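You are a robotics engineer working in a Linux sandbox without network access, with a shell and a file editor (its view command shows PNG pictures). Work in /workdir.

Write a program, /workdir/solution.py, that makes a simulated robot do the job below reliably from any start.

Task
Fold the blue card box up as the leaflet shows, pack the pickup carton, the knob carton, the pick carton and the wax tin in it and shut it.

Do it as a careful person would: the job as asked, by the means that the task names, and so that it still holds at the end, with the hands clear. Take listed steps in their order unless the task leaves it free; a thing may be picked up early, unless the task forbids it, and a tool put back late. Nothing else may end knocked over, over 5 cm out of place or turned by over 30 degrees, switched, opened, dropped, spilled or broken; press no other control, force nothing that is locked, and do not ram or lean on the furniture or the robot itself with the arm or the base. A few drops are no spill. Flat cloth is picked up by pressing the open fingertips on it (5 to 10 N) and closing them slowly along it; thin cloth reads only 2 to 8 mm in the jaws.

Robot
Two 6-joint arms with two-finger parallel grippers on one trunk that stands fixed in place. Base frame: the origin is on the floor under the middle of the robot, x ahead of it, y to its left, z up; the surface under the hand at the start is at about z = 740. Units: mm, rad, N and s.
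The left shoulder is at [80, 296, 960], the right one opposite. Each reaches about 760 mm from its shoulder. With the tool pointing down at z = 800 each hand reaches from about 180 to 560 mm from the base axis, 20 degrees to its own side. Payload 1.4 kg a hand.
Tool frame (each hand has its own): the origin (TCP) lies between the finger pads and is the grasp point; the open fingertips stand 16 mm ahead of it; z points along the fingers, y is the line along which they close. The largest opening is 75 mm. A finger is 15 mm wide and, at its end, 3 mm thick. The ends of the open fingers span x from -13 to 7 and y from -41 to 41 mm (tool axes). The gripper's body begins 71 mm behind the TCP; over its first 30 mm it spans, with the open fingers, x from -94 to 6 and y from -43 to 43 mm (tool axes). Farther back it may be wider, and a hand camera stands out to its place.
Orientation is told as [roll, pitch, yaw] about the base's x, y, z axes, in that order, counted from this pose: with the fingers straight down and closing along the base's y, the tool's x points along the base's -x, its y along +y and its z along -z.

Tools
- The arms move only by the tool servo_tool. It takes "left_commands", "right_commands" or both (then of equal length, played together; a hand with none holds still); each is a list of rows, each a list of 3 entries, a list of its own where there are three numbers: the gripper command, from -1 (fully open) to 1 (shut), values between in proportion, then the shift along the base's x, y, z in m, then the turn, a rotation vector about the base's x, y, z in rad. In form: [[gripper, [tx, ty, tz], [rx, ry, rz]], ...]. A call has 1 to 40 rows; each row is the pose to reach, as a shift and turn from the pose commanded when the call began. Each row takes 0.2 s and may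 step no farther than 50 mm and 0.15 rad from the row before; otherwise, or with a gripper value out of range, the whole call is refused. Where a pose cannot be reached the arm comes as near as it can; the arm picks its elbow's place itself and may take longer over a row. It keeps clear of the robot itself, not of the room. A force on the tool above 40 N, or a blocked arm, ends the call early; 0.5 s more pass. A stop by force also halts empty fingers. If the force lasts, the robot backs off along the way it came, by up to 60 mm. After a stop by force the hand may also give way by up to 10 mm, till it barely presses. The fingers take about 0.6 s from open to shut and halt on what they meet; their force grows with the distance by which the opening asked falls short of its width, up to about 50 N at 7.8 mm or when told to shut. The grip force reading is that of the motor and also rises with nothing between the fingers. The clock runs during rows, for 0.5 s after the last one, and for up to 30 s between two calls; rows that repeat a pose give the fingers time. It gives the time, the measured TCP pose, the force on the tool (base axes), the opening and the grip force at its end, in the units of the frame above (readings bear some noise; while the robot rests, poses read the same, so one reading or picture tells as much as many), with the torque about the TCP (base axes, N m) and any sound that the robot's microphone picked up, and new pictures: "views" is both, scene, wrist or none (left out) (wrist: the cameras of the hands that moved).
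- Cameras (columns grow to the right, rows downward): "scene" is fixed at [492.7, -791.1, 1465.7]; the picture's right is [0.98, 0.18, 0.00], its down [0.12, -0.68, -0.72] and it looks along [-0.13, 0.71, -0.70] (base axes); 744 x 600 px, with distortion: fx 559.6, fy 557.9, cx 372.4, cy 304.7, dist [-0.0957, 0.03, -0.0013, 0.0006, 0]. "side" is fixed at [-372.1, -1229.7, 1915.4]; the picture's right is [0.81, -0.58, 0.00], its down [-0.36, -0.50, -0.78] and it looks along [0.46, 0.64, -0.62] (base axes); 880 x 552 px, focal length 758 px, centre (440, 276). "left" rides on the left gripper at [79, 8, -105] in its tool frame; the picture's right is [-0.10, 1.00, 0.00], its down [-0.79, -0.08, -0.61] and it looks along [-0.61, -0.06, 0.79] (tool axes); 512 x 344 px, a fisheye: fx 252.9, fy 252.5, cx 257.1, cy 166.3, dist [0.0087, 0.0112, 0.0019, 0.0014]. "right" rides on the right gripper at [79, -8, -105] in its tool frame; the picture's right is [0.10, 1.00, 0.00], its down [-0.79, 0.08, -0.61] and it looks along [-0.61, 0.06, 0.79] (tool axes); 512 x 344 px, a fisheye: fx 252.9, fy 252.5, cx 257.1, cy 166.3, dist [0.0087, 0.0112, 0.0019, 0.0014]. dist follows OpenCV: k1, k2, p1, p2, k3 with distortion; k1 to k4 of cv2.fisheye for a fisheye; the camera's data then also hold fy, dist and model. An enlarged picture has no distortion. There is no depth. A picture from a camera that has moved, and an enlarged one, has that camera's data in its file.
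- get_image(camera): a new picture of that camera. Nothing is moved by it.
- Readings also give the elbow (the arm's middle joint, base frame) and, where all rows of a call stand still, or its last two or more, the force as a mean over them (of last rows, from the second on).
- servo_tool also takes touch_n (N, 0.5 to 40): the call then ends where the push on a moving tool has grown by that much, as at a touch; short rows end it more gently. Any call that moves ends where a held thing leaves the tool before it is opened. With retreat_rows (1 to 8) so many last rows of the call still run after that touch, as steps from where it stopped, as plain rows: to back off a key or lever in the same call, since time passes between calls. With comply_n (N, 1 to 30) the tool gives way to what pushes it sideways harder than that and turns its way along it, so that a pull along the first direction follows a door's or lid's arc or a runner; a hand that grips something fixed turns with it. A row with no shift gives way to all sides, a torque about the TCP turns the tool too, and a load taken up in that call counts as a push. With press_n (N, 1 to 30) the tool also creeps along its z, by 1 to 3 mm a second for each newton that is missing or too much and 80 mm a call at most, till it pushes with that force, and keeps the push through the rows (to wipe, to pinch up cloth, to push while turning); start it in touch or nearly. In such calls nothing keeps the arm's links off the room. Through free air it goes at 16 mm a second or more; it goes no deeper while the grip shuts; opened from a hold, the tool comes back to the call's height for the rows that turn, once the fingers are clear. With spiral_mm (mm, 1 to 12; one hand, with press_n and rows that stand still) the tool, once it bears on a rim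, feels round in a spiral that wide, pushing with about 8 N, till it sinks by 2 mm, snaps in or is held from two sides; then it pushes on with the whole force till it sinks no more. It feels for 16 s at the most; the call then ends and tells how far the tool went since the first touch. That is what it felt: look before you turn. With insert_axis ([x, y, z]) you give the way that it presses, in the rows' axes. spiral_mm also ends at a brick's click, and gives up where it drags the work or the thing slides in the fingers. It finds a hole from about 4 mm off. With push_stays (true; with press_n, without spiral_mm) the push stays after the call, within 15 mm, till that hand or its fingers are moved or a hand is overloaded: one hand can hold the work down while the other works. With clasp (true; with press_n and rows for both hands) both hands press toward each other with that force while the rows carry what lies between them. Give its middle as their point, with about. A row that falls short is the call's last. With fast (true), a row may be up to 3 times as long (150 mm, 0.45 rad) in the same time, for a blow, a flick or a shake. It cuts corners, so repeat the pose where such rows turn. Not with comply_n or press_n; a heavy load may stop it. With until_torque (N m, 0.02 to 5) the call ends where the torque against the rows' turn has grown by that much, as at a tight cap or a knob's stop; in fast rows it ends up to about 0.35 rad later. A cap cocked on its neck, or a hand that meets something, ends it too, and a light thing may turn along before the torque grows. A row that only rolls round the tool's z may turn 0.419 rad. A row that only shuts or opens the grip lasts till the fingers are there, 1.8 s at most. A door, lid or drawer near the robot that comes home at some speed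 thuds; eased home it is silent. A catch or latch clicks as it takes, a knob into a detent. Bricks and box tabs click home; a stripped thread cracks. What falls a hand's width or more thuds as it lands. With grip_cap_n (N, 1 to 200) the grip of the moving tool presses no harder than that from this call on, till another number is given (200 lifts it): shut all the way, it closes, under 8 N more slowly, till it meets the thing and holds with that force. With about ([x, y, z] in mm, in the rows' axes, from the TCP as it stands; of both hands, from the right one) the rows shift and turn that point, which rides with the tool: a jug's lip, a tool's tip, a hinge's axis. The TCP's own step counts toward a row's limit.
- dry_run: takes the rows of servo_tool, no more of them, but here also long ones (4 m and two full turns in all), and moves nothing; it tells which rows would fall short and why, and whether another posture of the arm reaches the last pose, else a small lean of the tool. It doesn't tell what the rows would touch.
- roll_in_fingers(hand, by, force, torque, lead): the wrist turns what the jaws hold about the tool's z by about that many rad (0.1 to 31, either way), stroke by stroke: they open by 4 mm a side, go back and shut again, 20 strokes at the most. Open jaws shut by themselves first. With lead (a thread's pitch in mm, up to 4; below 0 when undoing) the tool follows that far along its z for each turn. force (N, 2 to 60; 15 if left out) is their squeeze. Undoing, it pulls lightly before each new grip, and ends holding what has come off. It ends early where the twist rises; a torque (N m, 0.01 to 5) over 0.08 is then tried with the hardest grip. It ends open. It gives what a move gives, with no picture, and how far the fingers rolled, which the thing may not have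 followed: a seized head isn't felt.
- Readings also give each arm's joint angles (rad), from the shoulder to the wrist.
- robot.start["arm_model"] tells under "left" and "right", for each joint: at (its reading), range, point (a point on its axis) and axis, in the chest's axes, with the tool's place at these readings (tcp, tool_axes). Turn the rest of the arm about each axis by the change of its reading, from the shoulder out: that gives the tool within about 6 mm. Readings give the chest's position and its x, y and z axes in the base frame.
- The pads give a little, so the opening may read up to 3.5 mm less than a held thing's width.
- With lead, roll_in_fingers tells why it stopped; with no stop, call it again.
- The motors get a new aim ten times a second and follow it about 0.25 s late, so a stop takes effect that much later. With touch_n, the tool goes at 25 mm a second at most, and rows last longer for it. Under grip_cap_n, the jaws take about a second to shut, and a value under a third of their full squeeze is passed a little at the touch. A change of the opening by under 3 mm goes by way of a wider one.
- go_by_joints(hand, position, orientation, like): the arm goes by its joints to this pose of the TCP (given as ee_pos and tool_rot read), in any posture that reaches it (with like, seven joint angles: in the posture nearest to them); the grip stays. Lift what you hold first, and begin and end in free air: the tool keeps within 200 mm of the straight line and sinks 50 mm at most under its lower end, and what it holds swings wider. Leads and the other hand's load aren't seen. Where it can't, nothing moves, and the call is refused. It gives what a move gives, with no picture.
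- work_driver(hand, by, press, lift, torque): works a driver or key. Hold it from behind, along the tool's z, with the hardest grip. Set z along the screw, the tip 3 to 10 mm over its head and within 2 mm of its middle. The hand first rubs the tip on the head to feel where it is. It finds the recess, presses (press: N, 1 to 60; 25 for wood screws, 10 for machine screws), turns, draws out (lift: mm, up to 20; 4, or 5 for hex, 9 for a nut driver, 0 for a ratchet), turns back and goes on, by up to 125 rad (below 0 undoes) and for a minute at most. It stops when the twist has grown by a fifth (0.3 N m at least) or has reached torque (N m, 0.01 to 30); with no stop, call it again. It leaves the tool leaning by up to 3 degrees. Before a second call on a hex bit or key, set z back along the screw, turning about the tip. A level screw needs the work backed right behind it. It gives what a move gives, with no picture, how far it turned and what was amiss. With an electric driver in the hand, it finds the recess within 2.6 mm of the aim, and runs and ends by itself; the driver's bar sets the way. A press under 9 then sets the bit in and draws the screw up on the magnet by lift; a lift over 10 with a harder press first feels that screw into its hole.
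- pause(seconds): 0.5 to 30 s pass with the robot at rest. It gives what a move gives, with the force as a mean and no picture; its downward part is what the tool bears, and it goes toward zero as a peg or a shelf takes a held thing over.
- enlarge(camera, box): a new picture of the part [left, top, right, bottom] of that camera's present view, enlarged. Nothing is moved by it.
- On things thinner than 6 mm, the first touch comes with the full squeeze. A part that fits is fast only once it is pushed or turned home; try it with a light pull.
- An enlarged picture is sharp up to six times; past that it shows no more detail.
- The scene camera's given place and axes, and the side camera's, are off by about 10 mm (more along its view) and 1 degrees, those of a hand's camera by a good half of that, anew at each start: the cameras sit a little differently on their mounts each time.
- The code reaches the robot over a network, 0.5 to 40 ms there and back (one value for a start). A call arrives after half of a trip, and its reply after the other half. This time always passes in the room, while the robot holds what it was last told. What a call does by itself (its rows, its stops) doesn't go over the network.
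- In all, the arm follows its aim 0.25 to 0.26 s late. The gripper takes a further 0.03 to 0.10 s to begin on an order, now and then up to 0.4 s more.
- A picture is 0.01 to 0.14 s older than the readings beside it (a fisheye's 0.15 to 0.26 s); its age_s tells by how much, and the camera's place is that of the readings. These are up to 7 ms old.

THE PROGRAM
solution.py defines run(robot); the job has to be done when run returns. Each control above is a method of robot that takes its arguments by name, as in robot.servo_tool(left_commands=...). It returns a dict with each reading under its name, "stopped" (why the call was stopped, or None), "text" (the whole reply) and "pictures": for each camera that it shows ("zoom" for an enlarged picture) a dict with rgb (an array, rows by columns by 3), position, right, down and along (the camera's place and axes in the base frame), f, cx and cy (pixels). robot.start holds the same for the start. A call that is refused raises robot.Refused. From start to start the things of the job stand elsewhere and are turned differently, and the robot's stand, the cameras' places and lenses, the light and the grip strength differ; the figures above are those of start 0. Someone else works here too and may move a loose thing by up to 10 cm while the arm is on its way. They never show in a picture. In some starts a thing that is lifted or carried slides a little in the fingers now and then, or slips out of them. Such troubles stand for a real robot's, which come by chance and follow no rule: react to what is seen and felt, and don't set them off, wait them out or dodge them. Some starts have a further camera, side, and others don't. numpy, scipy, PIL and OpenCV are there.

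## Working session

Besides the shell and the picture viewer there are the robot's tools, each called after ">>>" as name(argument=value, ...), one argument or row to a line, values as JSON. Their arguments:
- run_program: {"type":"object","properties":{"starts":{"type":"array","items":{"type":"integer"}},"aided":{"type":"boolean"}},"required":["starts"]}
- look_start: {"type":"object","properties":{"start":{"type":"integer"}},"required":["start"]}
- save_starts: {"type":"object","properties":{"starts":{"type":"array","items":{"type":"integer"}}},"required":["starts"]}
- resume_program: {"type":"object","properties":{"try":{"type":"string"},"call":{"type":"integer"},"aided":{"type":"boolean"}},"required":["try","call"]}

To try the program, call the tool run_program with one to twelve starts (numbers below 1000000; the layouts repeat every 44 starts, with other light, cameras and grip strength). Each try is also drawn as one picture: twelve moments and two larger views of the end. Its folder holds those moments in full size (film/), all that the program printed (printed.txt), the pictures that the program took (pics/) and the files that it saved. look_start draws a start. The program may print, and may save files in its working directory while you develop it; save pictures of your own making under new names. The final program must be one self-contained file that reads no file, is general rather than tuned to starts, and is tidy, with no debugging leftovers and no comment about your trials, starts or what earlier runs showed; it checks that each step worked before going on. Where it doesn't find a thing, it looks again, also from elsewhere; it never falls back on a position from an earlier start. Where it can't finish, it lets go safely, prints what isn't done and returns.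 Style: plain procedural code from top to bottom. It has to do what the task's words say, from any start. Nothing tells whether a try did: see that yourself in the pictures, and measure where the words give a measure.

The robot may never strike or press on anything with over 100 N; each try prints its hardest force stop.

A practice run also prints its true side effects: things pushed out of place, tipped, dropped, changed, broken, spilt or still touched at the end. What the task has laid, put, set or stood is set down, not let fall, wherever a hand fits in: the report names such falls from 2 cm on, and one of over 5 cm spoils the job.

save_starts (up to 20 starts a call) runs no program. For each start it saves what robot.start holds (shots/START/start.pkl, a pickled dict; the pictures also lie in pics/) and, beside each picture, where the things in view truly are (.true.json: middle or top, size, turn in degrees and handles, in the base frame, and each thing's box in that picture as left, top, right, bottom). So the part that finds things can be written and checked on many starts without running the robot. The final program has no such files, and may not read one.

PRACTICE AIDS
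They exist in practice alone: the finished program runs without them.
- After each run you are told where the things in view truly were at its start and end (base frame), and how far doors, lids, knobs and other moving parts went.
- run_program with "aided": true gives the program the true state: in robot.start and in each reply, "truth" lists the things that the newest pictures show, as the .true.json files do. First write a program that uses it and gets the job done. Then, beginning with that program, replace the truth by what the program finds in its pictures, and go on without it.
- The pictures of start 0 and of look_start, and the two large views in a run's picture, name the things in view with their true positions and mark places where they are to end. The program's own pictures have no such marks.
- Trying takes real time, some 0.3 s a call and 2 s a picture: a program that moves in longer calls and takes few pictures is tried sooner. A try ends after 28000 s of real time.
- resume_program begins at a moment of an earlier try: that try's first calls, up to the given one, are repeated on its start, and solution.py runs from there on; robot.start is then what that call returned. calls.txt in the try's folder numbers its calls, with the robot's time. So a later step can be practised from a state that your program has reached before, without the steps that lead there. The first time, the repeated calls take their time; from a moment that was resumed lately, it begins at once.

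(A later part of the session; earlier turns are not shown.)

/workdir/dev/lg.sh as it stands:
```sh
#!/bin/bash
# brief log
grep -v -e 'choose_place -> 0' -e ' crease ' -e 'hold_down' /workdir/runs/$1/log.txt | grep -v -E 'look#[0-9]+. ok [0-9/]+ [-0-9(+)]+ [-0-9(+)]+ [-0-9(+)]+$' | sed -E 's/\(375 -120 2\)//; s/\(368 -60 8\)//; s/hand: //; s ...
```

```bash
cd /workdir/dev; sed -n 1,400p src/9_steps*
```

```text
# ---------------------------------------------------------------- handling the spares

FRONT_STATION = dict(x=375, y=-120, turn=2)  # where both arms reach the front best
LID_STATION = dict(x=368, y=-60, turn=8)  # and the lid
FAIR = 3.0  # a plan with this score will do


def persist(action, *arguments, tries=5):
    """Carries an action out, backing off and beginning it anew after a setback."""
    for attempt in range(tries):
        try:
            if attempt:
                back_off()
            return action(*arguments)
        except Setback as setback:
            reason = setback
    raise Failure(reason)


def item_grasps(name, hand, roll, pitch, square):
    """The grasps of a spare at this lean, with their costs: square across its width, or any that the jaws span."""
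    item, grasps = ITEMS[name], []
    round_one = item.length == item.width
    for yaw, short in product(range(0, 360, 10 if round_one or not square else 180), (0,) if square else (0, 0.3 * item.length)):
        corners, pads = item_outline(name, [0, 0, -yaw]), 8 * sin(-pitch) - 2 - short
        ahead, aside = np.linspace(corners, np.roll(corners, -1, 0), 20).reshape(-1, 2).T
        behind, before = 10 + item.height * np.tan(rad(np.maximum([-pitch, 40 + pitch], 0)))
        aside = aside[(ahead > pads - behind) & (ahead < pads + before)]
        askew, width = 0 if round_one else wrapped(yaw, 90 if item.length < 67 else 180), np.ptp(aside)
        slant = abs(sin(roll) * cos(pitch) * cos(askew) - sin(askew) * sin(pitch))  # more, and a finger rides up on the spare
        if width < 67 and abs(askew) <= 30 and slant < 0.31:
            cost = abs(askew) / 5 + max(0, width - 48) / 3 + short / 8 + abs(roll) / 3 + abs(wrapped(items[name][2] + yaw)) / 200
            grasps.append((cost, dict(hand=hand, yaw=yaw, roll=roll, pitch=pitch, ahead=pads, aside=aside.max() - width / 2,
                                      width=width)))
    return grasps


def open_for(grasp):
    return min(75, grasp['width'] + 26)


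def held(grasp):
    """The grasp once the jaws have set the spare straight."""
    return {**grasp, 'yaw': 0, 'aside': 0}


def off_all_but(name):
    """Gives the clearance from all that lies about, but for this spare, as plan() takes it."""
    space = distance_to(things(name))
    return lambda _, balls: (np.maximum(on_map(space, balls), balls[..., 2] - TABLE - 36) - RADII).min() + 10


def plan_shift(name, targets, leans, square):
    """How a hand takes a spare and sets it down at one of the targets (x, y and the hand's turn)."""
    off_things, best, ample = off_all_but(name), (NO_PLAN, None), 10 if square else 14

    def rate(place, grasps, gap):
        return plan(box, lambda grasp: [astride_item(place, height, grasp, gap(grasp)) for height in (4, 85)], grasps,
                    off_more=off_things)
    for lean in leans:
        take = rate(items[name], item_grasps(name, *lean, square), open_for)
        for target in targets:
            if min(take.score, ample) <= max(best[0].score + 1, 0):
                break
            put = rate(target, [(0, held(take.grasp))], lambda grasp: min(75, grasp['width'] + 8))
            if put.score > best[0].score + 1:
                best = (take._replace(score=min(take.score, put.score), balls=np.vstack([take.balls, put.balls])), target)
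        if best[0].score > ample - 1:
            break
    return best


def looks_down(grasp):
    """Whether the hand's camera has a steep enough view of a spare that is taken this way."""
    return grasp['pitch'] > -30


def pick_up(name, grasp):
    hand, gap, believed, rating = grasp['hand'], open_for(grasp), items[name], 0
    if looks_down(grasp):
        travel(hand, astride_item(believed, 70, grasp, gap))
        rating, items[name] = find_item(look(hand)[0], name)
    if rating < 0.6:
        items[name] = believed
        sight(name)
    place = items[name]
    place[2] = believed[2] + wrapped(place[2] - believed[2], 180) * (ITEMS[name].length != ITEMS[name].width)
    if norm(place[:2] - believed[:2]) > 30 or abs(place[2] - believed[2]) > 20:
        raise Setback(f'the {name} has been moved')
    if rating < 0.6:
        travel(hand, astride_item(place, 70, grasp, gap))
    move(hand, astride_item(place, 36, grasp, gap))
    settle(hand)
    move(hand, astride_item(place, 8, grasp, gap), step=10)
    move(hand, astride_item(place, 4 - abs(grasp['roll']) / 2, grasp, gap), step=3)
    grip(hand, 0, 5)
    if not ITEMS[name].width - 6 < opening(hand) < grasp['width'] + 4:
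        grip(hand, 75)
        move(hand, astride_item(place, 70, grasp, 75))
        raise Setback(f'the fingers did not close on the {name}')
    link['laden'] = hand
    move(hand, astride_item(place, 85, grasp, 0), step=15)


def put_down(grasp, target, base):
    """Sets the carried spare down at target(), on something this high. Tells whether it got there."""
    hand = grasp['hand']

    def at(height, gap=0):
        return astride_item(target(), base + height, held(grasp), gap)
    if carrying(hand):
        travel(hand, at(82))
    if carrying(hand) and looks_down(grasp):
        look(hand)
    if carrying(hand):
        move(hand, at(40), step=20)
    if not carrying(hand):
        return False
    settle(hand)
    move(hand, at(1.5), step=8)
    gap = min(75, opening(hand) + 9)
    grip(hand, gap)
    move(hand, at(30, gap), step=15)
    move(hand, at(82, gap), at(82, 75))
    return True


def shift_item(name, plan, target, base=0.0):
    """Takes a spare to target() and checks where it has come to lie."""
    stand_aside(plan)
    pick_up(name, plan.grasp)
    arrived = persist(put_down, plan.grasp, target, base, tries=3)
    link['laden'] = None
    if arrived:
        items[name] = target()
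    if arrived and looks_down(plan.grasp):
        rating, place = find_item(look(plan.hand)[0], name, base)
        if rating > 0.5:
            items[name] = place
            return
    sight(name)


def free_spots(name, states):
    """Spots within the left hand's easy reach, clear of all things and of the box in these states."""
    space = distance_to(things(name) | footprint([box, *states])) - np.hypot(*ITEMS[name][:2]) / 2
    reach = norm(MAP - [60, 300], axis=-1)
    rating = np.minimum(space, 32) - 0.03 * norm(MAP - items[name][:2], axis=-1) - 0.15 * np.maximum(170 - MAP[..., 1], 0)
    rating[(space < 3) | (reach > 485) | (MAP[..., 0] < max(room['near'] + 45, 285))] = -np.inf
    spots = []
    while len(spots) < 12 and np.isfinite(rating.max()):
        spots.append(MAP[np.unravel_index(rating.argmax(), rating.shape)])
        rating[norm(MAP - spots[-1], axis=-1) < 30] = -np.inf
    return spots


def plan_aside(name, states):
    targets = [np.r_[spot, turn] for spot in free_spots(name, states) for turn in (-75, -45, -105, -15, 15, 45, 75)]
    return plan_shift(name, targets, product(SIDE, (0, 16, -16), (0, -12, 12, -24, 24, -34, 32, -42, -48, -52)), False)


def turn_item(name):
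    """Pushes the far end of a carton that lies across the arm's reach, so that it points more at the arm."""
    item, place = ITEMS[name], items[name]
    radial = deg(np.arctan2(place[1] - 300, place[0] - 60))
    off = wrapped(place[2] - radial, 180)
    pivot = place - spin(2, rad(radial + off)) @ [0.3 * item.length, 0, place[2] - radial]

    def way(grasp):
        return [standing(pivot + spin(2, rad(radial + off - np.sign(off) * grasp['turn'] * share))
                         @ [0.64 * item.length, np.sign(off) * (item.width / 2 + clear), 0], height, grasp, 0)
                for share, clear, height in ((0, 22, 70), (0, 22, 7), (0, 4, 7), (0.5, 4, 7), (1, 4, 7), (1, 20, 7), (1, 20, 70))]
    best = plan(box, way, options(hand=('left',), turn=(40, 30, 20, 12), yaw=(0, 15, -15, 30, -30),
                                  pitch=(-34, -42, -48, -52)), off_more=off_all_but(name))
    if best.score < 0 or abs(off) < 25 or item.length == item.width:
        raise Failure(f'the {name} is out of reach')
    stand_aside(best)
    travel('left', way(best.grasp)[0])
    move('left', way(best.grasp)[1], step=12)
    settle('left')
    move('left', *way(best.grasp)[2:], step=6)
    sight(name)


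def put_aside(name, states=()):
    """Moves a spare to a free spot within easy reach."""
    for _ in range(4):
        best, target = plan_aside(name, states)
        if best.score >= 0:
            return shift_item(name, best, lambda: target)
        turn_item(name)
    raise Failure(f'the {name} is out of reach')


def in_box(name):
    local = (np.c_[item_outline(name, items[name]), np.full(len(item_outline(name, items[name])), TABLE)]
             - frame(box)[1]) @ frame(box)[0]
    return (np.abs(local[:, :2]) < [104, 84]).all()


def pack(name):
    """Brings a spare within reach, if need be, and sets it down in its place in the box."""
    u, v, turn = ITEMS[name].slot

    def slot(flip):
        return np.r_[over_floor(box, u, v, 0)[:2], box['turn'] + turn + flip]
    for attempt in range(6):
        inspect()
        if in_box(name) and norm(items[name][:2] - slot(0)[:2]) < 16:
            del items[name]
            return
        best, target = plan_shift(name, [slot(0), slot(180)], product(['left'], [0], (0, -12, -21, 12)), True)
        if best.score > (0 if attempt else FAIR):
            flip = target[2] - slot(0)[2]
            shift_item(name, best, lambda: slot(flip), 2 * HALF_CARD)
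        elif in_box(name):
            break
        else:
            put_aside(name)
    if not in_box(name):
        raise Failure(f'the {name} does not get into the box')
    del items[name]


# ---------------------------------------------------------------- placing the box

def displacement(a, b):
    return norm(outline(a, 'lid')[:2] - outline(b, 'lid')[:2], axis=1).mean() / 2 + \
        norm(outline(a, 'floor') - outline(b, 'floor'), axis=1).mean() / 2


def in_the_way(space):
    return [name for name, place in items.items() if on_map(space, item_outline(name, place)).min() < 20]


def choose_place(planner, station):
    """The cost and the state of the handiest place for the box at which the planner succeeds."""
    best = (planner(box).score, 0, dict(box))
    if best[0] > 2 * FAIR:
        return best[1:]
    home = {**box, **station}
    turns = np.arange(-30, 41, 10) + station['turn'] if standing_walls(box) else [box['turn']]
    places = [{**box, 'x': x, 'y': y, 'turn': turn} for x in station['x'] + np.arange(-30, 166, 15)
              for y in station['y'] + np.arange(-100, 76, 25) for turn in turns if x > room['near'] + 60]
    clutter, rated = room['clutter'] & (distance_to(footprint([box])) > 14), []
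    for place in places:
        cost = displacement(place, box) / 200 + displacement(place, home) / 100
        if displacement(place, box) > 10:
            space = distance_to(footprint(states_between(box, place, 3)))
            touched = np.count_nonzero(space[clutter] < 10)
            rated.append((cost + 0.6 * len(in_the_way(space)) + 2 * (touched > 0) + touched / 4, place))
    for count, (cost, place) in enumerate(sorted(rated, key=lambda option: option[0])[:900]):
        score = planner(place).score
        if score > best[0] and score > -4:
            best = max(best, (min(score, plan_move(box, place).score + 4), cost, place), key=lambda option: option[0])
        if best[0] > 9 or best[0] > FAIR + 2 and cost > best[1] + 0.7 or best[0] > 1 and count > 120:
            break
    return (best[1] if best[0] > 0 else 99), best[2]


def move_box(place):
    best = plan_move(box, place)
    hand, grasp = best.hand, best.grasp
    stand_aside(best)
    if 'wall' in grasp:
        def at(state, height, gap):
            return pinch_wall(state, grasp['wall'], grasp, height, gap)
        approach(hand, lambda: at(box, 85, 36))
        move(hand, at(box, 25, 36), step=15)
        settle(hand, 1.5)
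        grip(hand, 0, 6)
        states = states_between(box, {**box, **{key: place[key] for key in LID_STATION}}, 5)
        expect(15, {key: place[key] for key in LID_STATION})
        move(hand, *(at(state, 24, 0)._replace(load=np.r_[-UP, 0, 0, 0]) for state in states), step=14)
        settle(hand, 1.5)
        grip(hand, 36)
        move(hand, at(box, 95, 36))
    else:
        approach(hand, lambda: drag_way(drag_point(box), drag_point(place), grasp)[0])
        way = drag_way(drag_point(box), drag_point(place), grasp)
        expect(25, {key: place[key] for key in LID_STATION})
        move(hand, way[1])
        settle(hand, 2)
        move(hand, *way[2:5], step=4)
        move(hand, way[5], step=8)
        move(hand, *way[6:8], step=6)
        move(hand, way[8])
    look(hand)
    inspect()


def make_room(planner, station):
    """Gives the planner's plan, first moving the box and the spares near it if need be."""
    for attempt in range(5):
        inspect()
        place = choose_place(planner, station)[1]
        states = states_between(box, place, 4)
        stays = displacement(place, box) < 1
        for _ in range(8):
            blocking = in_the_way(distance_to(footprint(states)))
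            if blocking:
                persist(put_aside, blocking[0], states)
        if not stays:
            move_box(place)
        best = planner(box)
        if best.score > (-4 if stays or attempt else 0):
            return best
    raise Failure('the arms cannot get at the box')


# ---------------------------------------------------------------- folding

# The last closing steps of a lift: by how much the hand leans in, and which finger bears it.
PINCH = [(0, 0), (0, 0), (0, 0), (0, -0.3), (0.4, -0.6), (0.9, -0.8), (1.4, -1), (2, -1)]


def lift(name, hand, grasp):
    """Raises a flat panel a little: one finger on its hinge, the other against its edge, they roll inward."""
    width = PANELS[name].width
    steps = PINCH[max(0, int((width - 5 + 3.4 * len(PINCH) - 75) / 3.4 + 1)):]
    gap, out, lean, level = width - 5 + 3.4 * len(steps), width + 10, -2.6, 0.0

    def outer_at(up, down=0.0, bearing=0):
        return across_hinge(box, name, grasp, out, up + level, lean, gap, 1, (0, -down), bearing)

    def inner_at(out, up, lean, gap, force=(0, 0)):
        return across_hinge(box, name, grasp, out, up + level, lean, gap, -1, force)

    def true_lean():
        along = true_pose(hand).R[:, 2] @ hinge(box, name)[1]
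        return deg(np.arctan2(along[1], -along[2]))
    approach(hand, lambda: outer_at(45))
    move(hand, outer_at(6))
    settle(hand)
    move(hand, outer_at(-5), outer_at(-1.5, 11), step=4)
    level += true_pose(hand).p[2] - goal(hand).p[2] - 1
    move(hand, outer_at(-1.5, 16), step=4)
    level += true_pose(hand).p[2] - goal(hand).p[2]
    both_down = true_lean() + deg(3 / gap)
    expect_slide(3)
    expect(8, {name: box[name] + 5})
    for count, (rise, bearing) in enumerate(steps + steps[-1:]):
        if count == len(steps) and now[hand + '_finger_force'] > 6.5:
            break
        gap, out = gap - (3.4 if count < len(steps) else 3.1), max(out - 2.2, width)
        if rise:
            lean += np.clip(both_down - deg(3 / gap) + rise - true_lean(), -0.5, 1.2)
        move(hand, outer_at(-1.5, 16, bearing))
    pivot, top = width - opening(hand) - 3, LIFT_ROLL + 3 * (name in ('inner', 'flap'))
    way = []
    for angle in np.linspace(lean, top, 12):
        down = bearable(angle, 20)
        way.append(inner_at(pivot + 3 * cos(angle), 1.5 + 3 * sin(angle), angle, gap,
                            (-np.clip(10.3 - down * sin(angle), 0, 3), -down)))
    move(hand, *way, step=4)
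    wait(2)
    expect(8, {name: 17 if now[hand + '_finger_force'] > 4 else 5})
    gap = min(75, width + 16)
    move(hand, inner_at(pivot, 1.5, top, gap, (0, -6)), inner_at(pivot - 2, 9, top, gap), step=8)
    move(hand, inner_at(pivot - 5, 55, top, gap))
    look(hand)


def plan_crease(state, name, over):
    """The plan for a lift, rated also by how well the panel can then be folded there."""
    best = plan_lift(state, name)
    if over and best.score > 0:
        return best._replace(score=min(best.score, plan_fold({**state, name: 17}, name, over).score + 2))
    return best


def crease(name, over, station, least=9):
    """Lifts a flat panel until a finger can get under its edge."""
    def once(tilt, least):
        inspect(name)
        if box[name] >= least:
            return
        best = make_room(lambda state: plan_crease(state, name, over), station)
        stand_aside(best)
        lift(name, best.hand, {**best.grasp, 'pitch': best.grasp['pitch'] * tilt})
        inspect(name)
    for tilt in (1, -1, 0, 2, 1, -1, 0):
        persist(once, tilt, least, tries=4)
    if box[name] < 7:
        raise Failure(f'the {name} does not come off the table')


def overbend(hand, name, grasp, over):
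    """Pushes an upright panel on to `over` degrees, harder wherever it stalls."""
    origin, axes = hinge(box, name)

    def reached():
        pose = true_pose(hand)
        _, out, up = (pose.p + pose.R @ (TIP + [0, grasp['flip'] * pose.gap / 2, 0]) - origin) @ axes
        up -= 8 * abs(sin(grasp['pitch']))
        return wrapped(deg(np.arctan2(up, out) + HALF_CARD / np.hypot(out, up)) - 90) + 90
    angle, added = np.clip(reached(), 80, over), 0.0
    for _ in range(16):
        aim = min(angle + 14, over + 2)
        move(hand, on_face(box, name, grasp, aim, 0.8, added, (aim - angle) / 2), step=8)
```

```bash
cd /workdir/dev; sed -n 401,800p src/9_steps*
```

```text
        before, angle = angle, max(reached(), 80)
        if angle > over - 3 or added > 14:
            return
        if angle - before < 0.4 * (aim - before):
            added += 1.7 if 'side' in name and angle > 125 else 0.8


def bend(name, over, station):
    """One hand holds the box down while the other bends a panel to `over` degrees."""
    best = make_room(lambda state: plan_fold(state, name, over), station)
    hand, holder, ear = best.hand, OTHER[best.hand], 'ear' in name
    (u, v), R = best.hold
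    hold_down(holder, u, v, R, 14 if ear else 18)
    approach(hand, lambda: fold_way(box, name, best.grasp, over)[0][0])
    before, swing, _, after = fold_way(box, name, best.grasp, over)
    if not ear:
        brace(holder, goal(holder).load[:3] + 2.5 * hinge(box, name)[1][:, 1])
    move(hand, *before)
    settle(hand, 1.5)
    expect(15, {name: 0.62 * (over - 9)})
    if ear:
        expect(5, {PANELS[name].parent: box[PANELS[name].parent]})
        move(hand, *swing, step=12)
        settle(hand, 0, 3)
    else:
        expect(15, {other: -20 for other in carried_by([name]) if 'ear' in other})  # the card under them bends the ears outward
        move(hand, *swing, step=7)
        overbend(hand, name, best.grasp, over)
    wait(3.5)
    move(hand, *after, step=15)
    let_go(holder)
    look(hand)
    inspect(name)


def fold(name, least, over, most, station):
    """Folds a panel until it stays at `least` degrees, overbending it to between `over` and `most` degrees."""
    before = -99
    for _ in range(6):
        persist(inspect, name)
        missed, before = box[name] < before + 3, box[name]
        if before >= least:
            return
        if 'ear' not in name:
            crease(name, over, station, 18 if missed else 9)
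        persist(bend, name, over, station)
        if box[name] > least - 6 and over == most:
            return
        if box[name] > 0.75 * least:
            over = min(most, over + max(5, (least + 4 - box[name]) / 0.62))
    if box[name] < least - 8:
        raise Failure(f'the {name} stays at {box[name]:.0f} degrees')


def fold_sides():
    def cost(name):
        return choose_place(lambda state: plan_crease(state, name, 157), FRONT_STATION)[0]
    for name in sorted(('side-', 'side+'), key=cost):
        fold(name, 86, 157, 164, FRONT_STATION)


def plan_front(state):
    """Rates a place for all the work at the front."""
    best = plan_roll({**state, 'inner': 15, 'front ear+': 85, 'front ear-': 85})
    for name in ('front ear+', 'front ear-'):
        if best.score > 0 and state[name] < 60:
            best = best._replace(score=min(best.score, plan_fold(state, name, 145).score))
    return best


def fold_front_ears():
    persist(make_room, plan_front, FRONT_STATION)
    crease('inner', None, FRONT_STATION)
    for mark in '+-':
        fold('front ear' + mark, 78, 145, 158, FRONT_STATION)


def seat(mark):
    """Sets a side wall upright, so that its ear is low enough for the front wall's top to pass."""
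    best = plan_seat(box, mark)
    if best.score > 0:
        stand_aside(best)
        approach(best.hand, lambda: seat_way(box, mark, best.grasp)[0])
        way = seat_way(box, mark, best.grasp)
        move(best.hand, way[1])
        settle(best.hand, 1.5, 1)
        expect(3, {'side' + mark: 88})
        move(best.hand, *way[2:4], way[3], step=4)
        move(best.hand, *way[4:], step=15)


def roll_front():
    """Raises the front wall and turns the inner wall down over the ears. Tells whether its tabs caught."""
    inspect('front', 'inner')
    if box['front'] < 10:
        crease('inner', None, FRONT_STATION, 7)
    best = make_room(plan_front, FRONT_STATION)
    if box['front'] < 10:
        for mark in '+-':
            seat(mark)
    (u, v), R = best.hold
    grasp = best.grasp
    hold_down('right', u, v, R, 14)
    approach('left', lambda: shifted(roll_way(box, grasp)[0], 10 * frame(box)[0][:, 1] + 40 * UP))
    way, ahead = roll_way(box, grasp), frame(box)[0][:, 1]
    move('left', shifted(way[0], 10 * ahead))
    settle('left', 2, 1)
    expect(20, {'front': 70, 'inner': 60})
    expect(2, {'top': 55})
    move('left', *way[:7], step=10)
    brace('right', 3 * ahead - 18 * UP)
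    for pose in way[7:]:
        move('left', pose, step=10)
    move('left', astride_front(box, grasp, 26, 32, 9), step=5)
    for down in (12, 16, 20):
        move('left', astride_front(box, grasp, 18, 32, down), step=4)
        if true_pose('left').p[2] < goal('left').p[2] + 6:
            break
    let_go('right')
    move('right', shifted(goal('right'), 60 * UP - 90 * ahead))
    caught = squeeze_front(grasp) or squeeze_front(grasp)
    grip('left', 75, 4)
    move('left', shifted(goal('left'), 75 * UP))
    return caught


def squeeze_front(grasp):
    """Squeezes the doubled wall and strokes it downward. Tells whether the inner wall then stays."""
    move('left', *(astride_front(box, grasp, 17, gap, down) for gap, down in ((26, 8), (21, 5), (14, 2))), step=3)
    grip('left', 0, 5)
    grip('left', 7.5)
    move('left', astride_front(box, grasp, 10, 7.5, 18), astride_front(box, grasp, 4, 7.5, 24), step=3)
    grip('left', 11)
    grip('left', 0, 4)
    for gap in (7, 12):
        grip('left', gap)
        wait(0.5)
    move('left', astride_front(box, grasp, 4, 12), step=3)
    return now['left_finger_force'] < 2.5 and opening('left') < 13.5


def press_front(u):
    """Presses on the doubled front wall, so that its tabs go into their slots."""
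    def at(height, down=0.0):
        return fingertip(over_floor(box, u, 77, height), leaning(box, 0, -3), 0, -down * UP)
    approach('left', lambda: at(95))
    move('left', at(63))
    settle('left')
    move('left', at(52), step=4)
    for down in (15, 27):
        move('left', at(54, down), step=4)
    move('left', at(56), step=8)
    move('left', at(95))


def lock_front():
    link['clicks'] = 0
    for _ in range(4):
        if persist(roll_front):
            expect(2, {'front': 90, 'top': 80, 'inner': 100, 'front ear+': 90, 'front ear-': 90, 'side+': 90, 'side-': 90})
            for u in (0, 45, -45):
                if u == 0 or link['clicks'] < 2:
                    persist(press_front, u)
            if link['clicks']:
                locked.extend(('front', 'top', 'inner', 'front ear+', 'front ear-', 'side+', 'side-'))
                expect(1, dict.fromkeys(locked, 90))
                return
    raise Failure('the tabs do not hold')


def fold_back_ears():
    for mark in '+-':
        fold('back ear' + mark, 83, 150, 162, LID_STATION)


def fold_lid_edges():
    for mark in '+-':
        fold('wing' + mark, 89, 164, 170, LID_STATION)
    fold('flap', 52, 103, 115, LID_STATION)


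# ---------------------------------------------------------------- packing and shutting

def plan_lid(state):
    """Rates a place for the work with the lid, for which the arms have little room."""
    off = [abs(state['x'] - LID_STATION['x']), abs(state['y'] - LID_STATION['y']) - 28,
           2.5 * abs(state['turn'] - LID_STATION['turn'])]
    return NO_PLAN._replace(score=16 - max(off))


def swing_back():
    """Swings the back wall up by the flap, far enough for it to stay off the table."""
    make_room(plan_lid, LID_STATION)
    hold_down('left', 0, 10, leaning(box, 0, 0, 28), 15)

    def raised_to(angle):
        return {**box, 'back': angle, 'lid': angle / 12, 'flap': box['flap'] + 8 - angle / 4}
    approach('right', lambda: pinch_flap(raised_to(box['back'] + 3), 30, 75))
    angles = np.linspace(box['back'] + 3, 58, 11)
    move('right', pinch_flap(raised_to(angles[0]), 30), step=15)
    settle('right', 1.5)
    grip('right', 0, 5)
    up = [pinch_flap(raised_to(angle), 0, force=1.2) for angle in angles[1:]]
    down = [{**box, 'back': angle, 'lid': 1} for angle in (48, 40, 32, 24)]
    expect(8, {'back': 18})
    expect(4, {'lid': 1, 'flap': box['flap']})
    move('right', *up, step=12)
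    move('right', *(pinch_flap(state, 0) for state in down), step=12)
    grip('right', 30)
    move('right', pinch_flap(down[-1], 30, 75))
    let_go('left')
    look('right')
    inspect('back')


def raise_back():
    for _ in range(3):
        persist(swing_back)
        if box['back'] > 11:
            return
    raise Failure('the back wall does not stay up')


def pack_all():
    for name in ITEMS:
        persist(pack, name, tries=7)


def lower_lid():
    """The right hand brings the lid over from behind, while the left holds the box by its contents."""
    def push(states):
        move('right', *(behind_lid(state, 1.3 if state['back'] <= 75 else 1.6) for state in states), step=12)
    holding = box['back'] + box['lid'] < 112
    if holding:
        make_room(plan_lid, LID_STATION)
        hold_down('left', -4, 10, leaning(box, 0, 0, 40), 11, 29)
    else:
        park('left')
    approach('right', lambda: shifted(behind_lid(box, 0, 35), 90 * UP - 20 * frame(box)[0][:, 1]))
    ahead = frame(box)[0][:, 1]
    move('right', behind_lid(box, 0, 35), behind_lid(box, 0, 10))
    settle('right', 2, 1)
    corners = np.maximum([(0, 0), (75, 12), (90, 40), (90, 66)], (box['back'], box['lid']))
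    states = [{**box, 'back': back, 'lid': lid}
              for a, b in zip(corners, corners[1:]) for back, lid in np.linspace(a, b, 10)[1:]]
    expect(15, {'back': 50, 'lid': 45})
    if holding:
        free = np.argmin([off_panels(balls_of('left'), [state], LID_FOLDS) > 2 for state in states[1:]] + [False])
        push(states[:free + 1])
        states, way = states[free:], goal('left')
        move('left', shifted(way, 2 * UP), step=8)
        move('left', shifted(way, 75 * ahead + 52 * UP), shifted(way, 200 * ahead + 70 * UP))
        arms['left']['hold'] = None
    push(states)
    settle('right', 1.5)
    expect(4, {'back': 89, 'lid': states[-1]['lid']})
    expect_slide(4)


def facing_box():
    """A pose of the left hand that shows the box's front and is clear of the lid wherever it swings."""
    return fingertip(over_floor(box, -55, 170, 125), leaning(box, 0, 0, 42), 75)


def take_lid_over():
    """The left hand goes astride the lid's ridge, and the right one behind the box as a stop."""
    travel('left', facing_box(), False)
    look('left')
    ahead, state = frame(box)[0][:, 1], {**box, 'back': 90, 'lid': box['back'] + box['lid'] - 90, 'flap': box['flap'] + 2}
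    expect(15, {'back': 60, 'lid': 55})
    first = astride_ridge(state, lean=42, gap=75, above=5)
    move('left', shifted(first, 60 * ahead + 35 * UP), shifted(first, 15 * ahead + 30 * UP), first)
    settle('left', 1.5)
    move('left', astride_ridge(state, 1.2, lean=42, gap=75), step=5)
    way = behind_lid(state, 0, 3)
    move('right', way, shifted(way, 5 * UP - 60 * ahead), step=12)
    move('right', fingertip(over_floor(box, 0, -120, 130), leaning(box, 0, 0, -25)), behind_box(box, 70), behind_box(box, 8))
    settle('right', 1.5, 1)
    move('right', behind_box(box, -3), behind_box(box, -1, 12), step=4)
    move('right', behind_box(box, -1, 12, 2))
    arms['right']['hold'] = (10, -88)
    astride = astride_ridge(state, 1.2, clear=7)
    leans = np.linspace(42, deg(np.arcsin(-astride.R[:, 2] @ ahead)), 6)[1:]
    move('left', *(astride_ridge(state, 1.2, lean=lean, gap=75) for lean in leans), astride, step=12)
    return state


def tuck_flap(state):
    """The left hand bends the flap between its fingers, lowers it behind the front wall and presses the lid home."""
    def squeezing(flap, lid):
        return astride_ridge({**state, 'flap': flap, 'lid': lid}, 1.2, 0.07 * (flap - state['flap']))

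    def pressing(lid, force, lean=8, gap=58, above=0):
        return astride_ridge({**state, 'lid': lid}, force, lean=lean, gap=gap, above=above)
    bias = steer('left', [squeezing(flap, 65) for flap in np.linspace(state['flap'], 85, 4)[1:]], np.zeros(3))
    for flap in (110, 116, 121):
        for lid in (63, 63, 68):
            bias = steer('left', [squeezing(flap, lid)], bias)
        if steer('left', [squeezing(flap, 73), squeezing(flap - 4, 77.5)], bias)[2] > bias[2] - 5:
            break
    else:
        raise Setback('the flap lands on the front wall')
    gap = goal('left').gap
    steer('left', [pressing(78, 2, 35, gap), pressing(80, 2, 20, gap + 4), pressing(82, 2)], bias / 2)
    move('left', pressing(86, 3), pressing(90, 4), pressing(91, 8), step=5)
    wait(3)
    move('left', pressing(90, 0), pressing(90, 0, above=12), step=4)
    move('left', pressing(90, 0, above=70))
    let_go('right')
    move('right', shifted(goal('right'), 70 * UP - 90 * frame(box)[0][:, 1]))
    expect(2, {'flap': 88})


def press_lid():
    """Presses a lid home whose flap is in."""
    hold_down('left', 0, 55, leaning(box, 0, 0, 10), 10, 56)
    wait(5)
    let_go('left')
    move('left', shifted(goal('left'), 50 * UP))


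def is_shut():
    return box['back'] > 82 and box['back'] + box['lid'] > 174


def shut_once():
    inspect('back', 'lid')
    if is_shut():
        return
    if box['back'] + box['lid'] > 164 and box['flap'] > 76:
        press_lid()
    else:
        inspect('flap')
        lower_lid()
        tuck_flap(take_lid_over())
    expect(15, {'back': 90, 'lid': 90})
    move('left', facing_box())
    park('right')
    look('left')
    inspect('back', 'lid')


def shut():
    for _ in range(5):
        persist(shut_once)
        if is_shut():
            return
    raise Failure('the lid does not stay shut')


def withdraw():
    """Sets down what is still carried and takes both hands out of the way."""
    for hand in filter(carrying, SIDE):
        pose = true_pose(hand)
        move(hand, shifted(pose._replace(gap=0), (TABLE + 22 - pose.p[2]) * UP), step=8)
        grip(hand, 75)
        back_off()
    for hand in SIDE:
        park(hand)


STEPS = [('finding the things', lambda: persist(survey)), ('the side walls', fold_sides), ('the front ears', fold_front_ears),
         ('the front wall', lock_front), ('the back ears', fold_back_ears), ('the wings and the flap', fold_lid_edges),
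         ('the back wall', raise_back), ('packing', pack_all), ('shutting', shut)]


def begin(robot):
    link.update(robot=robot, clicks=0, laden=None, lots=np.random.default_rng(0))
    now.update(robot.start)
    for hand in SIDE:
        arms[hand] = dict(goal=measured(hand), aim=measured(hand), lead=np.zeros(6), offset=np.zeros(6), hold=None)
    start_belief(robot.start)


def run(robot):
    begin(robot)
    for index, (_, step) in enumerate(STEPS):
        try:
            caution.update(DARING)
            step()
        except Failure as reason:
            print(f'Stopped: {reason}. Not done:', ', '.join(name for name, _ in STEPS[index:]))
            break
    try:
        persist(withdraw, tries=3)
    except Failure as reason:
        print(f'The hands could not be parked: {reason}')
```

```bash
cd /workdir/dev; cat t9.py; echo ------; cat t11.py; echo -----; cat off.py; ls ../runs/102_start13 | head -30; ./lg.sh 102_start13 | head -40
```

```text
exec(open('off.py').read())
boot(pickle.load(open('/workdir/shots/0/start.pkl','rb')))
for s in (3,6,17,18):
    S=pickle.load(open(f'/workdir/runs/097_start{s}/state1.pkl','rb'))
    items.clear(); room.pop('seen',None)
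    for a,b in ((belief,'belief'),(box,'box'),(items,'items'),(room,'room')): a.update(S[b])
    room.setdefault('seen',room['clutter']); t0=time.time(); map_space(); t1=time.time()
    b,e=plan_aside('pickup carton',())
    print(s,items['pickup carton'],f'{b.score:.0f}',b.grasp and {k:v if isinstance(v,str) else round(v) for k,v in b.grasp.items()},e,f'{t1-t0:.1f} {time.time()-t1:.1f}s')
------
exec(open('off.py').read())
boot(pickle.load(open('/workdir/shots/0/start.pkl','rb')))
S=pickle.load(open(f'/workdir/runs/100_start3/state1.pkl','rb'))
for a,b in ((belief,'belief'),(box,'box'),(items,'items'),(room,'room')): a.update(S[b])
map_space(); _plan=plan
def plan(box,way,grasps,**k):
    for c,g in grasps:
        b,l=sweep('left',way(g)); m=k['off_more'](g,b)
        if l>-10: print(g,round(l),round(m))
    r=_plan(box,way,grasps,**k); print(r[:3]); raise SystemExit
turn_item('pickup carton')
-----
"""offline helpers: loads the sources into this namespace"""
import glob,time,sys,pickle,json,os
exec(''.join(open(f).read() for f in sorted(glob.glob('/workdir/dev/src/[0-9]_*.py'))))
np.set_printoptions(precision=1,suppress=True,linewidth=170)
def boot(r):
    now.clear(); now.update(r)
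    for h in SIDE: arms[h]=dict(goal=measured(h),aim=measured(h),lead=np.zeros(6),offset=np.zeros(6),hold=None)
    start_belief(r)
def truth_of(s):
    T={}
    for f in glob.glob(f'/workdir/shots/{s}/pics/*.true.json'):
        for t in json.load(open(f))['things']: T[t['name']]=t
    return T
def overlay(shot,mean=None,k=1.5,g=0.7):
    mean=belief['mean'] if mean is None else mean
    im=(255*(np.clip(shot.rgb,0,255)/255)**g).astype(np.uint8); im[shot.seen==0]//=2
    im=cv2.resize(im,None,fx=k,fy=k,interpolation=cv2.INTER_CUBIC)
    e=edges_in_view(shot,mean); there=agreement(shot,mean)[2]
    for p,t in zip(e.pixels,there): cv2.circle(im,tuple(np.round((p+.5)*k-.5).astype(int).tolist()),1,(0,255,0) if t else (255,0,0),-1)
    return im
def montage(ims,cols,path='/tmp/m.png'):
    ims=list(ims)
    while len(ims)%cols: ims.append(ims[0]*0)
    cv2.imwrite(path,np.vstack([np.hstack(ims[i:i+cols]) for i in range(0,len(ims),cols)])[...,::-1])
def rundir(r): return glob.glob(f'/workdir/runs/{r}*')[0] if not os.path.isdir(f'/workdir/runs/{r}') else f'/workdir/runs/{r}'
def load_shot(r,k):
    d=rundir(r); S=pickle.load(open(f'{d}/shot{k:03d}.pkl','rb'))
    if lenses.get('_r')!=d: lenses.update(pickle.load(open(f'{d}/lenses.pkl','rb'))); lenses['_r']=d
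    belief.update({a:b.copy() for a,b in S['belief'].items()}); box.update(state_of(belief['mean'])); room.update(S['room'])
    s=Shot(*S['shot']); s=s._replace(others=np.vstack([s.others[:1]]*3+[s.others]+[s.others[-1:]]*(len(BALLS)-3-len(s.others))) if len(s.others)<len(BALLS) else s.others); lenses[s.hand].pop('wood',None)
    if S['wood'] is not None: lenses[s.hand]['wood']=S['wood']
    for h in SIDE: arms[h]=dict(goal=Way(np.zeros(3),np.eye(3),0,S['load']),offset=np.zeros(6),hold=None)
    return coloured_shot(s._replace(rgb=s.rgb.astype(np.float32))),S
def label(im,t):
    cv2.putText(im,t,(4,14),0,0.5,(255,255,0),1); return im
def show(pairs,cols=3,k=1.0,again=False):
    ims=[]
    for r,n in pairs:
        s,S=load_shot(r,n)
        if again: ok=study(s); m=belief['mean']
        else: m=S['after']
        ims.append(label(overlay(s,m,k),f'{r[-7:]} #{n}'))
    montage(ims,cols)
exec(open('/workdir/dev/x/log.py').read().split("def say")[0].split('TRACE=[]')[1])
def T_of(r):
    T={}
    for t in r.get('truth',[]):
        n=t['name']
        if n=='blue card box': T.update(x=t['centre'][0],y=t['centre'][1],turn=wrapped(t['yaw']+180))
        elif 'now' in t and 'blue' in n: T[AB[n[14:]]]=t['now']
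        elif n in ITEMS: T[n]=np.r_[t['centre'],t['yaw']]
    return T
_TR={}
def trace(r):
    if r not in _TR: _TR[r]={t['n']:t for t in pickle.load(open(rundir(r)+'/trace.pkl','rb'))}
    return _TR[r]
def at_call(r,n):
    t=trace(r)[n]; now.clear(); now.update(t['r']); box.update(t['box'])
    for h in SIDE: arms[h]={a:Way(*b) if a in('goal','aim') else b for a,b in t['arms'][h].items()}
    return t
def calls(r,a,b,hand=None,name=None,keys=()):
    for n in range(a,b+1):
        if n not in trace(r): continue
        t=at_call(r,n); T=T_of(now); hs=[h for h in SIDE if h+'_commands' in t['k']] or ([hand] if hand else [])
        for h in hs:
            if hand and h!=hand: continue
            o,ax=hinge(box,name) if name else frame(box)[::-1]
            def loc(w): return (w.p+w.R@TIP-o)@ax
            g,m=goal(h),true_pose(h)
            print(n,h[0],t['k'].get(h+'_commands',t['name']),'goal',loc(g),f'g{g.gap:.0f}','load',g.load[:3]@ax,'err',loc(m)-loc(g),'rot',deg(to_rotvec(m.R@g.R.T))@ax,f"gap {m.gap:.1f} ff {now[h+'_finger_force']:.1f} F",np.array(now[h+'_wrist_force'])@ax,*[f'{short(k)}={T[k]:.0f}' for k in keys if k in T],(now.get('stopped') or '')[:40])
calls.txt
film
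film.png
lenses.pkl
log.txt
pics
printed.txt
shot001.pkl
shot002.pkl
shot003.pkl
shot004.pkl
shot005.pkl
shot006.pkl
shot007.pkl
shot008.pkl
shot009.pkl
shot010.pkl
shot011.pkl
shot012.pkl
shot013.pkl
shot014.pkl
shot015.pkl
shot016.pkl
shot017.pkl
shot018.pkl
shot019.pkl
shot020.pkl
shot021.pkl
shot022.pkl
shot023.pkl
 0 0 == 0 finding the things cpu 0
 30 63 item pickup carton 0.94 [308. -31. 75.] [ 312. -31. 753. -103.]
 30 63 item pickup carton 0.89 [307. -40. 78.] [ 312. -31. 753. -103.]
 30 63 item pickup carton 0.14 [ 722. -372. 163.] [ 312. -31. 753. -103.]
 30 63 item pickup carton 0.34 [ 598. -229. 126.] [ 312. -31. 753. -103.]
 30 63 item pickup carton 0.29 [448. 370. 129.] [ 312. -31. 753. -103.]
 30 63 item pickup carton 0.60 [761. -61. 126.] [ 312. -31. 753. -103.]
 30 63 item pickup carton 0.93 [309. -33. 75.] [ 312. -31. 753. -103.]
 30 63 item pickup carton 0.90 [308. -25. 80.] [ 312. -31. 753. -103.]
 30 63 item pickup carton 0.96 [305. -35. 76.] [ 312. -31. 753. -103.]
 30 63 item pickup carton 0.93 [307. -40. 75.] [ 312. -31. 753. -103.]
 30 63 item pickup carton 0.00 None [ 312. -31. 753. -103.]
 30 63 item pickup carton 0.00 None [ 312. -31. 753. -103.]
 30 63 item pickup carton 0.00 None [ 312. -31. 753. -103.]
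 30 63 item pickup carton 0.00 None [ 312. -31. 753. -103.]
 30 63 item knob carton 0.70 [511. 79. 53.] [518. 70. 752. 125.]
 30 63 item knob carton 0.00 None [518. 70. 752. 125.]
 30 63 item knob carton 0.95 [521. 73. 124.] [518. 70. 752. 125.]
 30 63 item knob carton 0.96 [523. 63. 124.] [518. 70. 752. 125.]
 30 63 item knob carton 0.95 [524. 61. 123.] [518. 70. 752. 125.]
 30 63 item knob carton 0.97 [521. 65. 124.] [518. 70. 752. 125.]
 30 63 item knob carton 0.00 None [518. 70. 752. 125.]
 30 63 item knob carton 0.84 [513. 69. 127.] [518. 70. 752. 125.]
 30 63 item knob carton 0.00 None [518. 70. 752. 125.]
 30 63 item knob carton 0.00 None [518. 70. 752. 125.]
 30 63 item knob carton 0.97 [518. 68. 124.] [518. 70. 752. 125.]
 30 63 item knob carton 0.00 None [518. 70. 752. 125.]
 30 63 item knob carton 0.00 None [518. 70. 752. 125.]
 30 63 item knob carton 0.00 None [518. 70. 752. 125.]
 30 63 item pick carton 0.92 [286. 155. 9.] [ 287. 148. 749. -172.]
 30 63 item pick carton 0.00 None [ 287. 148. 749. -172.]
 30 63 item pick carton 0.00 None [ 287. 148. 749. -172.]
 30 63 item pick carton 0.05 [624. 289. 65.] [ 287. 148. 749. -172.]
 30 63 item pick carton 0.94 [290. 146. 6.] [ 287. 148. 749. -172.]
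 30 63 item pick carton 0.29 [461. 375. 66.] [ 287. 148. 749. -172.]
 30 63 item pick carton 0.66 [297. 145. 92.] [ 287. 148. 749. -172.]
 30 63 item pick carton 0.92 [287. 151. 7.] [ 287. 148. 749. -172.]
 30 63 item pick carton 0.00 None [ 287. 148. 749. -172.]
 30 63 item pick carton 0.00 None [ 287. 148. 749. -172.]
 30 63 item pick carton 0.00 None [ 287. 148. 749. -172.]
```

```bash
cd /workdir/dev; ls ../runs/102_start13/film ../runs/102_start13/*.png; cat x/log.py
```

```text
../runs/102_start13/film.png

../runs/102_start13/film:
00_0s.png
01_39s.png
02_95s.png
03_148s.png
04_211s.png
05_307s.png
06_486s.png
07_678s.png
08_889s.png
09_1048s.png
10_1229s.png
11_1410s.png
# ---- development logging
import pickle,time,traceback,base64
DEV=dict(n=0,depth=0,shots=0,stop=None,resume=None); LOG=open('log.txt','w'); TRACE=[]
AB={'right side':'side-','left side':'side+','right front ear':'front ear-','left front ear':'front ear+','right back ear':'back ear-','left back ear':'back ear+','front wall':'front','wall top':'top','inner wall':'inner','back wall':'back','lid':'lid','right lid wing':'wing-','left lid wing':'wing+','lid flap':'flap'}
SH={'side':'S','front ear':'FE','back ear':'BE','wing':'W','front':'FW','top':'WT','inner':'IW','back':'BW','lid':'LID','flap':'FL'}
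def short(n): b=n.rstrip('+-'); return SH.get(b,b)+n[len(b):]
def say(*a): print(f"{DEV['n']:4d} {now.get('time',0):5.0f}",' '*DEV['depth']+' '.join(map(str,a)),file=LOG,flush=True)
def truth():
    T={}
    for t in now.get('truth',[]):
        n=t['name']
        if n=='blue card box': T.update(x=t['centre'][0],y=t['centre'][1],turn=wrapped(t['yaw']+180))
        elif 'now' in t and 'blue' in n: T[AB[n[14:]]]=t['now']
        elif n in ITEMS: T[n]=np.r_[t['centre'],t['yaw']]
    return T
class Spy:
    def __init__(s,r): s.r=r; s.start=r.start; s.Refused=r.Refused
    def __getattr__(s,name):
        def call(**k):
            r=getattr(s.r,name)(**k); DEV['n']+=1
            TRACE.append(dict(n=DEV['n'],name=name,k={a:(len(b) if isinstance(b,list) else b) for a,b in k.items()},arms={h:dict(arms[h]) for h in arms},box=dict(box),r={a:b for a,b in r.items() if a!='pictures'}))
            t=r['text']
            if r.get('stopped'): say('STOP',r['stopped'][:130])
            for w in ('click','thud','crack','would meet','short of','could not'):
                if w in t: i=t.index(w); say('TEXT',t[max(0,i-50):i+50].replace('\n',' '))
            return r
        return call
def fmt(a):
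    if isinstance(a,Plan): return f'P({a.score:.0f} {a.grasp} {a.hold and a.hold[0]})'.replace("'",'')
    if isinstance(a,dict): return '('+' '.join(f'{a[k]:.0f}' for k in ('x','y','turn'))+')' if 'turn' in a else str(a).replace("'",'')
    if isinstance(a,(float,np.floating)): return f'{a:.0f}'
    if isinstance(a,np.ndarray): return str(a.round()) if a.size<5 else '.'
    if isinstance(a,tuple): return ' '.join(map(fmt,a))
    return '.' if callable(a) or isinstance(a,list) else str(a)
def traced(name,result=False,quiet=False):
    f=globals()[name]
    def g(*a,**k):
        if not quiet: say(name,*map(fmt,a))
        DEV['depth']+=1; t=time.process_time()
        try:
            r=f(*a,**k)
            if result: say(name+' ->',fmt(r),f'{time.process_time()-t:.0f}s')
            return r
        except (Setback,Failure) as e:
            if not hasattr(e,'told'): e.told=1; say('!!',type(e).__name__,str(e)[:130])
            raise
        finally: DEV['depth']-=1
    globals()[name]=g
for n_ in 'fold crease lift bend move_box put_aside turn_item pack pick_up put_down sight roll_front seat press_front swing_back lower_lid take_lid_over tuck_flap press_lid back_off hold_down'.split(): traced(n_)
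for n_ in 'choose_place make_room squeeze_front plan_aside'.split(): traced(n_,True,True)
for n_ in 'approach inspect travel'.split(): traced(n_,False,True)
_study,_find,_over=study,find_item,overbend
def overbend(hand,name,grasp,over):
    n=DEV['n']; _over(hand,name,grasp,over); say('overbend',DEV['n']-n,'calls',f'{norm(goal(hand).load[:3]):.0f}N','true',fmt(truth().get(name)))
def study(shot):
    b0={k:v.copy() for k,v in belief.items()}; box0=dict(box); t=time.process_time(); ok=_study(shot); T=truth(); DEV['shots']+=1
    pickle.dump(dict(shot=tuple(shot._replace(rgb=shot.rgb.round().astype(np.uint8),blue=None,contrast=None,seen=None)),belief=b0,after=belief['mean'].copy(),load=goal(shot.hand).load,T=T,n=DEV['n'],room={'near':room['near']},wood=lenses[shot.hand].get('wood')),open(f"shot{DEV['shots']:03d}.pkl",'wb'))
    _,w,th=agreement(shot,belief['mean'])
    pos=' '.join(f"{box[k]:.0f}"+(f"({box[k]-T[k]:+.0f})" if k in T else '') for k in ('x','y','turn'))
    ang=[f"{short(k)}={box[k]:.0f}"+('?' if doubt(k)>3.5 else '')+(f"/{T[k]:.0f}" if k in T else '') for k in FOLDS if abs(box[k]-box0[k])>2.5 or doubt(k)>3.5 or b0['cov'][3+FOLDS.index(k),3+FOLDS.index(k)]>12 or k in T and abs(T[k]-box[k])>3]
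    say(f"look#{DEV['shots']}{shot.hand[0]}",'ok' if ok else 'BAD',f'{(w*th).sum():.0f}/{w.sum():.0f}',pos,*ang); return ok
def find_item(shot,name,base=0.0):
    r=_find(shot,name,base); T=truth()
    if DEV['shots']>12: say('item',name,f'{r[0]:.2f}',fmt(r[1]),fmt(T.get(name)))
    return r
def snapshot(k):
    pickle.dump(dict(k=k,n=DEV['n'],shots=DEV['shots'],belief=belief,arms={h:{a:tuple(b) if isinstance(b,Way) else b for a,b in arms[h].items()} for h in arms},box=box,items=items,room={a:b for a,b in room.items() if a!='space'},locked=locked,wood={h:lenses[h].get('wood') for h in SIDE},lots=link['lots']),open(f'state{k}.pkl','wb'))
def run(robot):
    t0=time.process_time(); spy=Spy(robot); first=0
    if DEV['resume'] and robot.start['time']>1:
        now.update(robot.start); P={}
        for h,l in pickle.loads(base64.b64decode(DEV['lenses'])).items():
            m=measured(h); A=m.R@l['axes']
            P[h]=dict(position=m.p+m.R@l['at'],right=A[:,0],down=A[:,1],along=A[:,2],f=l['focal'][0],fy=l['focal'][1],cx=l['centre'][0],cy=l['centre'][1],dist=l['dist'],rgb=np.zeros((344,512,3)))
        spy.start={**robot.start,'pictures':P}
    begin(spy)
    pickle.dump({h:{k:v for k,v in lenses[h].items()} for h in SIDE},open('lenses.pkl','wb'))
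    if DEV['resume'] and robot.start['time']>1:
        S=pickle.loads(base64.b64decode(DEV['resume'])); first=S['k']; DEV.update(n=S['n'],shots=S['shots']); link['lots']=S['lots']; locked.extend(S.get('locked',[]))
        for a,b in ((belief,'belief'),(box,'box'),(items,'items'),(room,'room')): a.update(S[b])
        room.setdefault('seen',room['clutter']); map_space()
        for h in SIDE:
            arms[h]={a:Way(*b) if a in('goal','aim') else b for a,b in S['arms'][h].items()}
            if S['wood'][h] is not None: lenses[h]['wood']=S['wood'][h]
    try:
        for k,(name,step) in enumerate(STEPS):
            if k<first: continue
            if k==DEV['stop']: break
            if k: snapshot(k)
            say('==',k,name,f'cpu {time.process_time()-t0:.0f}'); caution.update(DARING); step()
            if k==0: say('room',room['near'],*[n[:6]+fmt(p) for n,p in items.items()])
        else: k+=1
        snapshot(k); print('reached',k); persist(withdraw)
    except Failure as e: print('FAILED in',k,e)
    except Exception: say(traceback.format_exc()); print('CRASH in',k,traceback.format_exc()[-400:])
    finally:
        pickle.dump([{**t,'arms':{h:{a:tuple(b) if isinstance(b,Way) else b for a,b in x.items()} for h,x in t['arms'].items()}} for t in TRACE],open('trace.pkl','wb'))
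```

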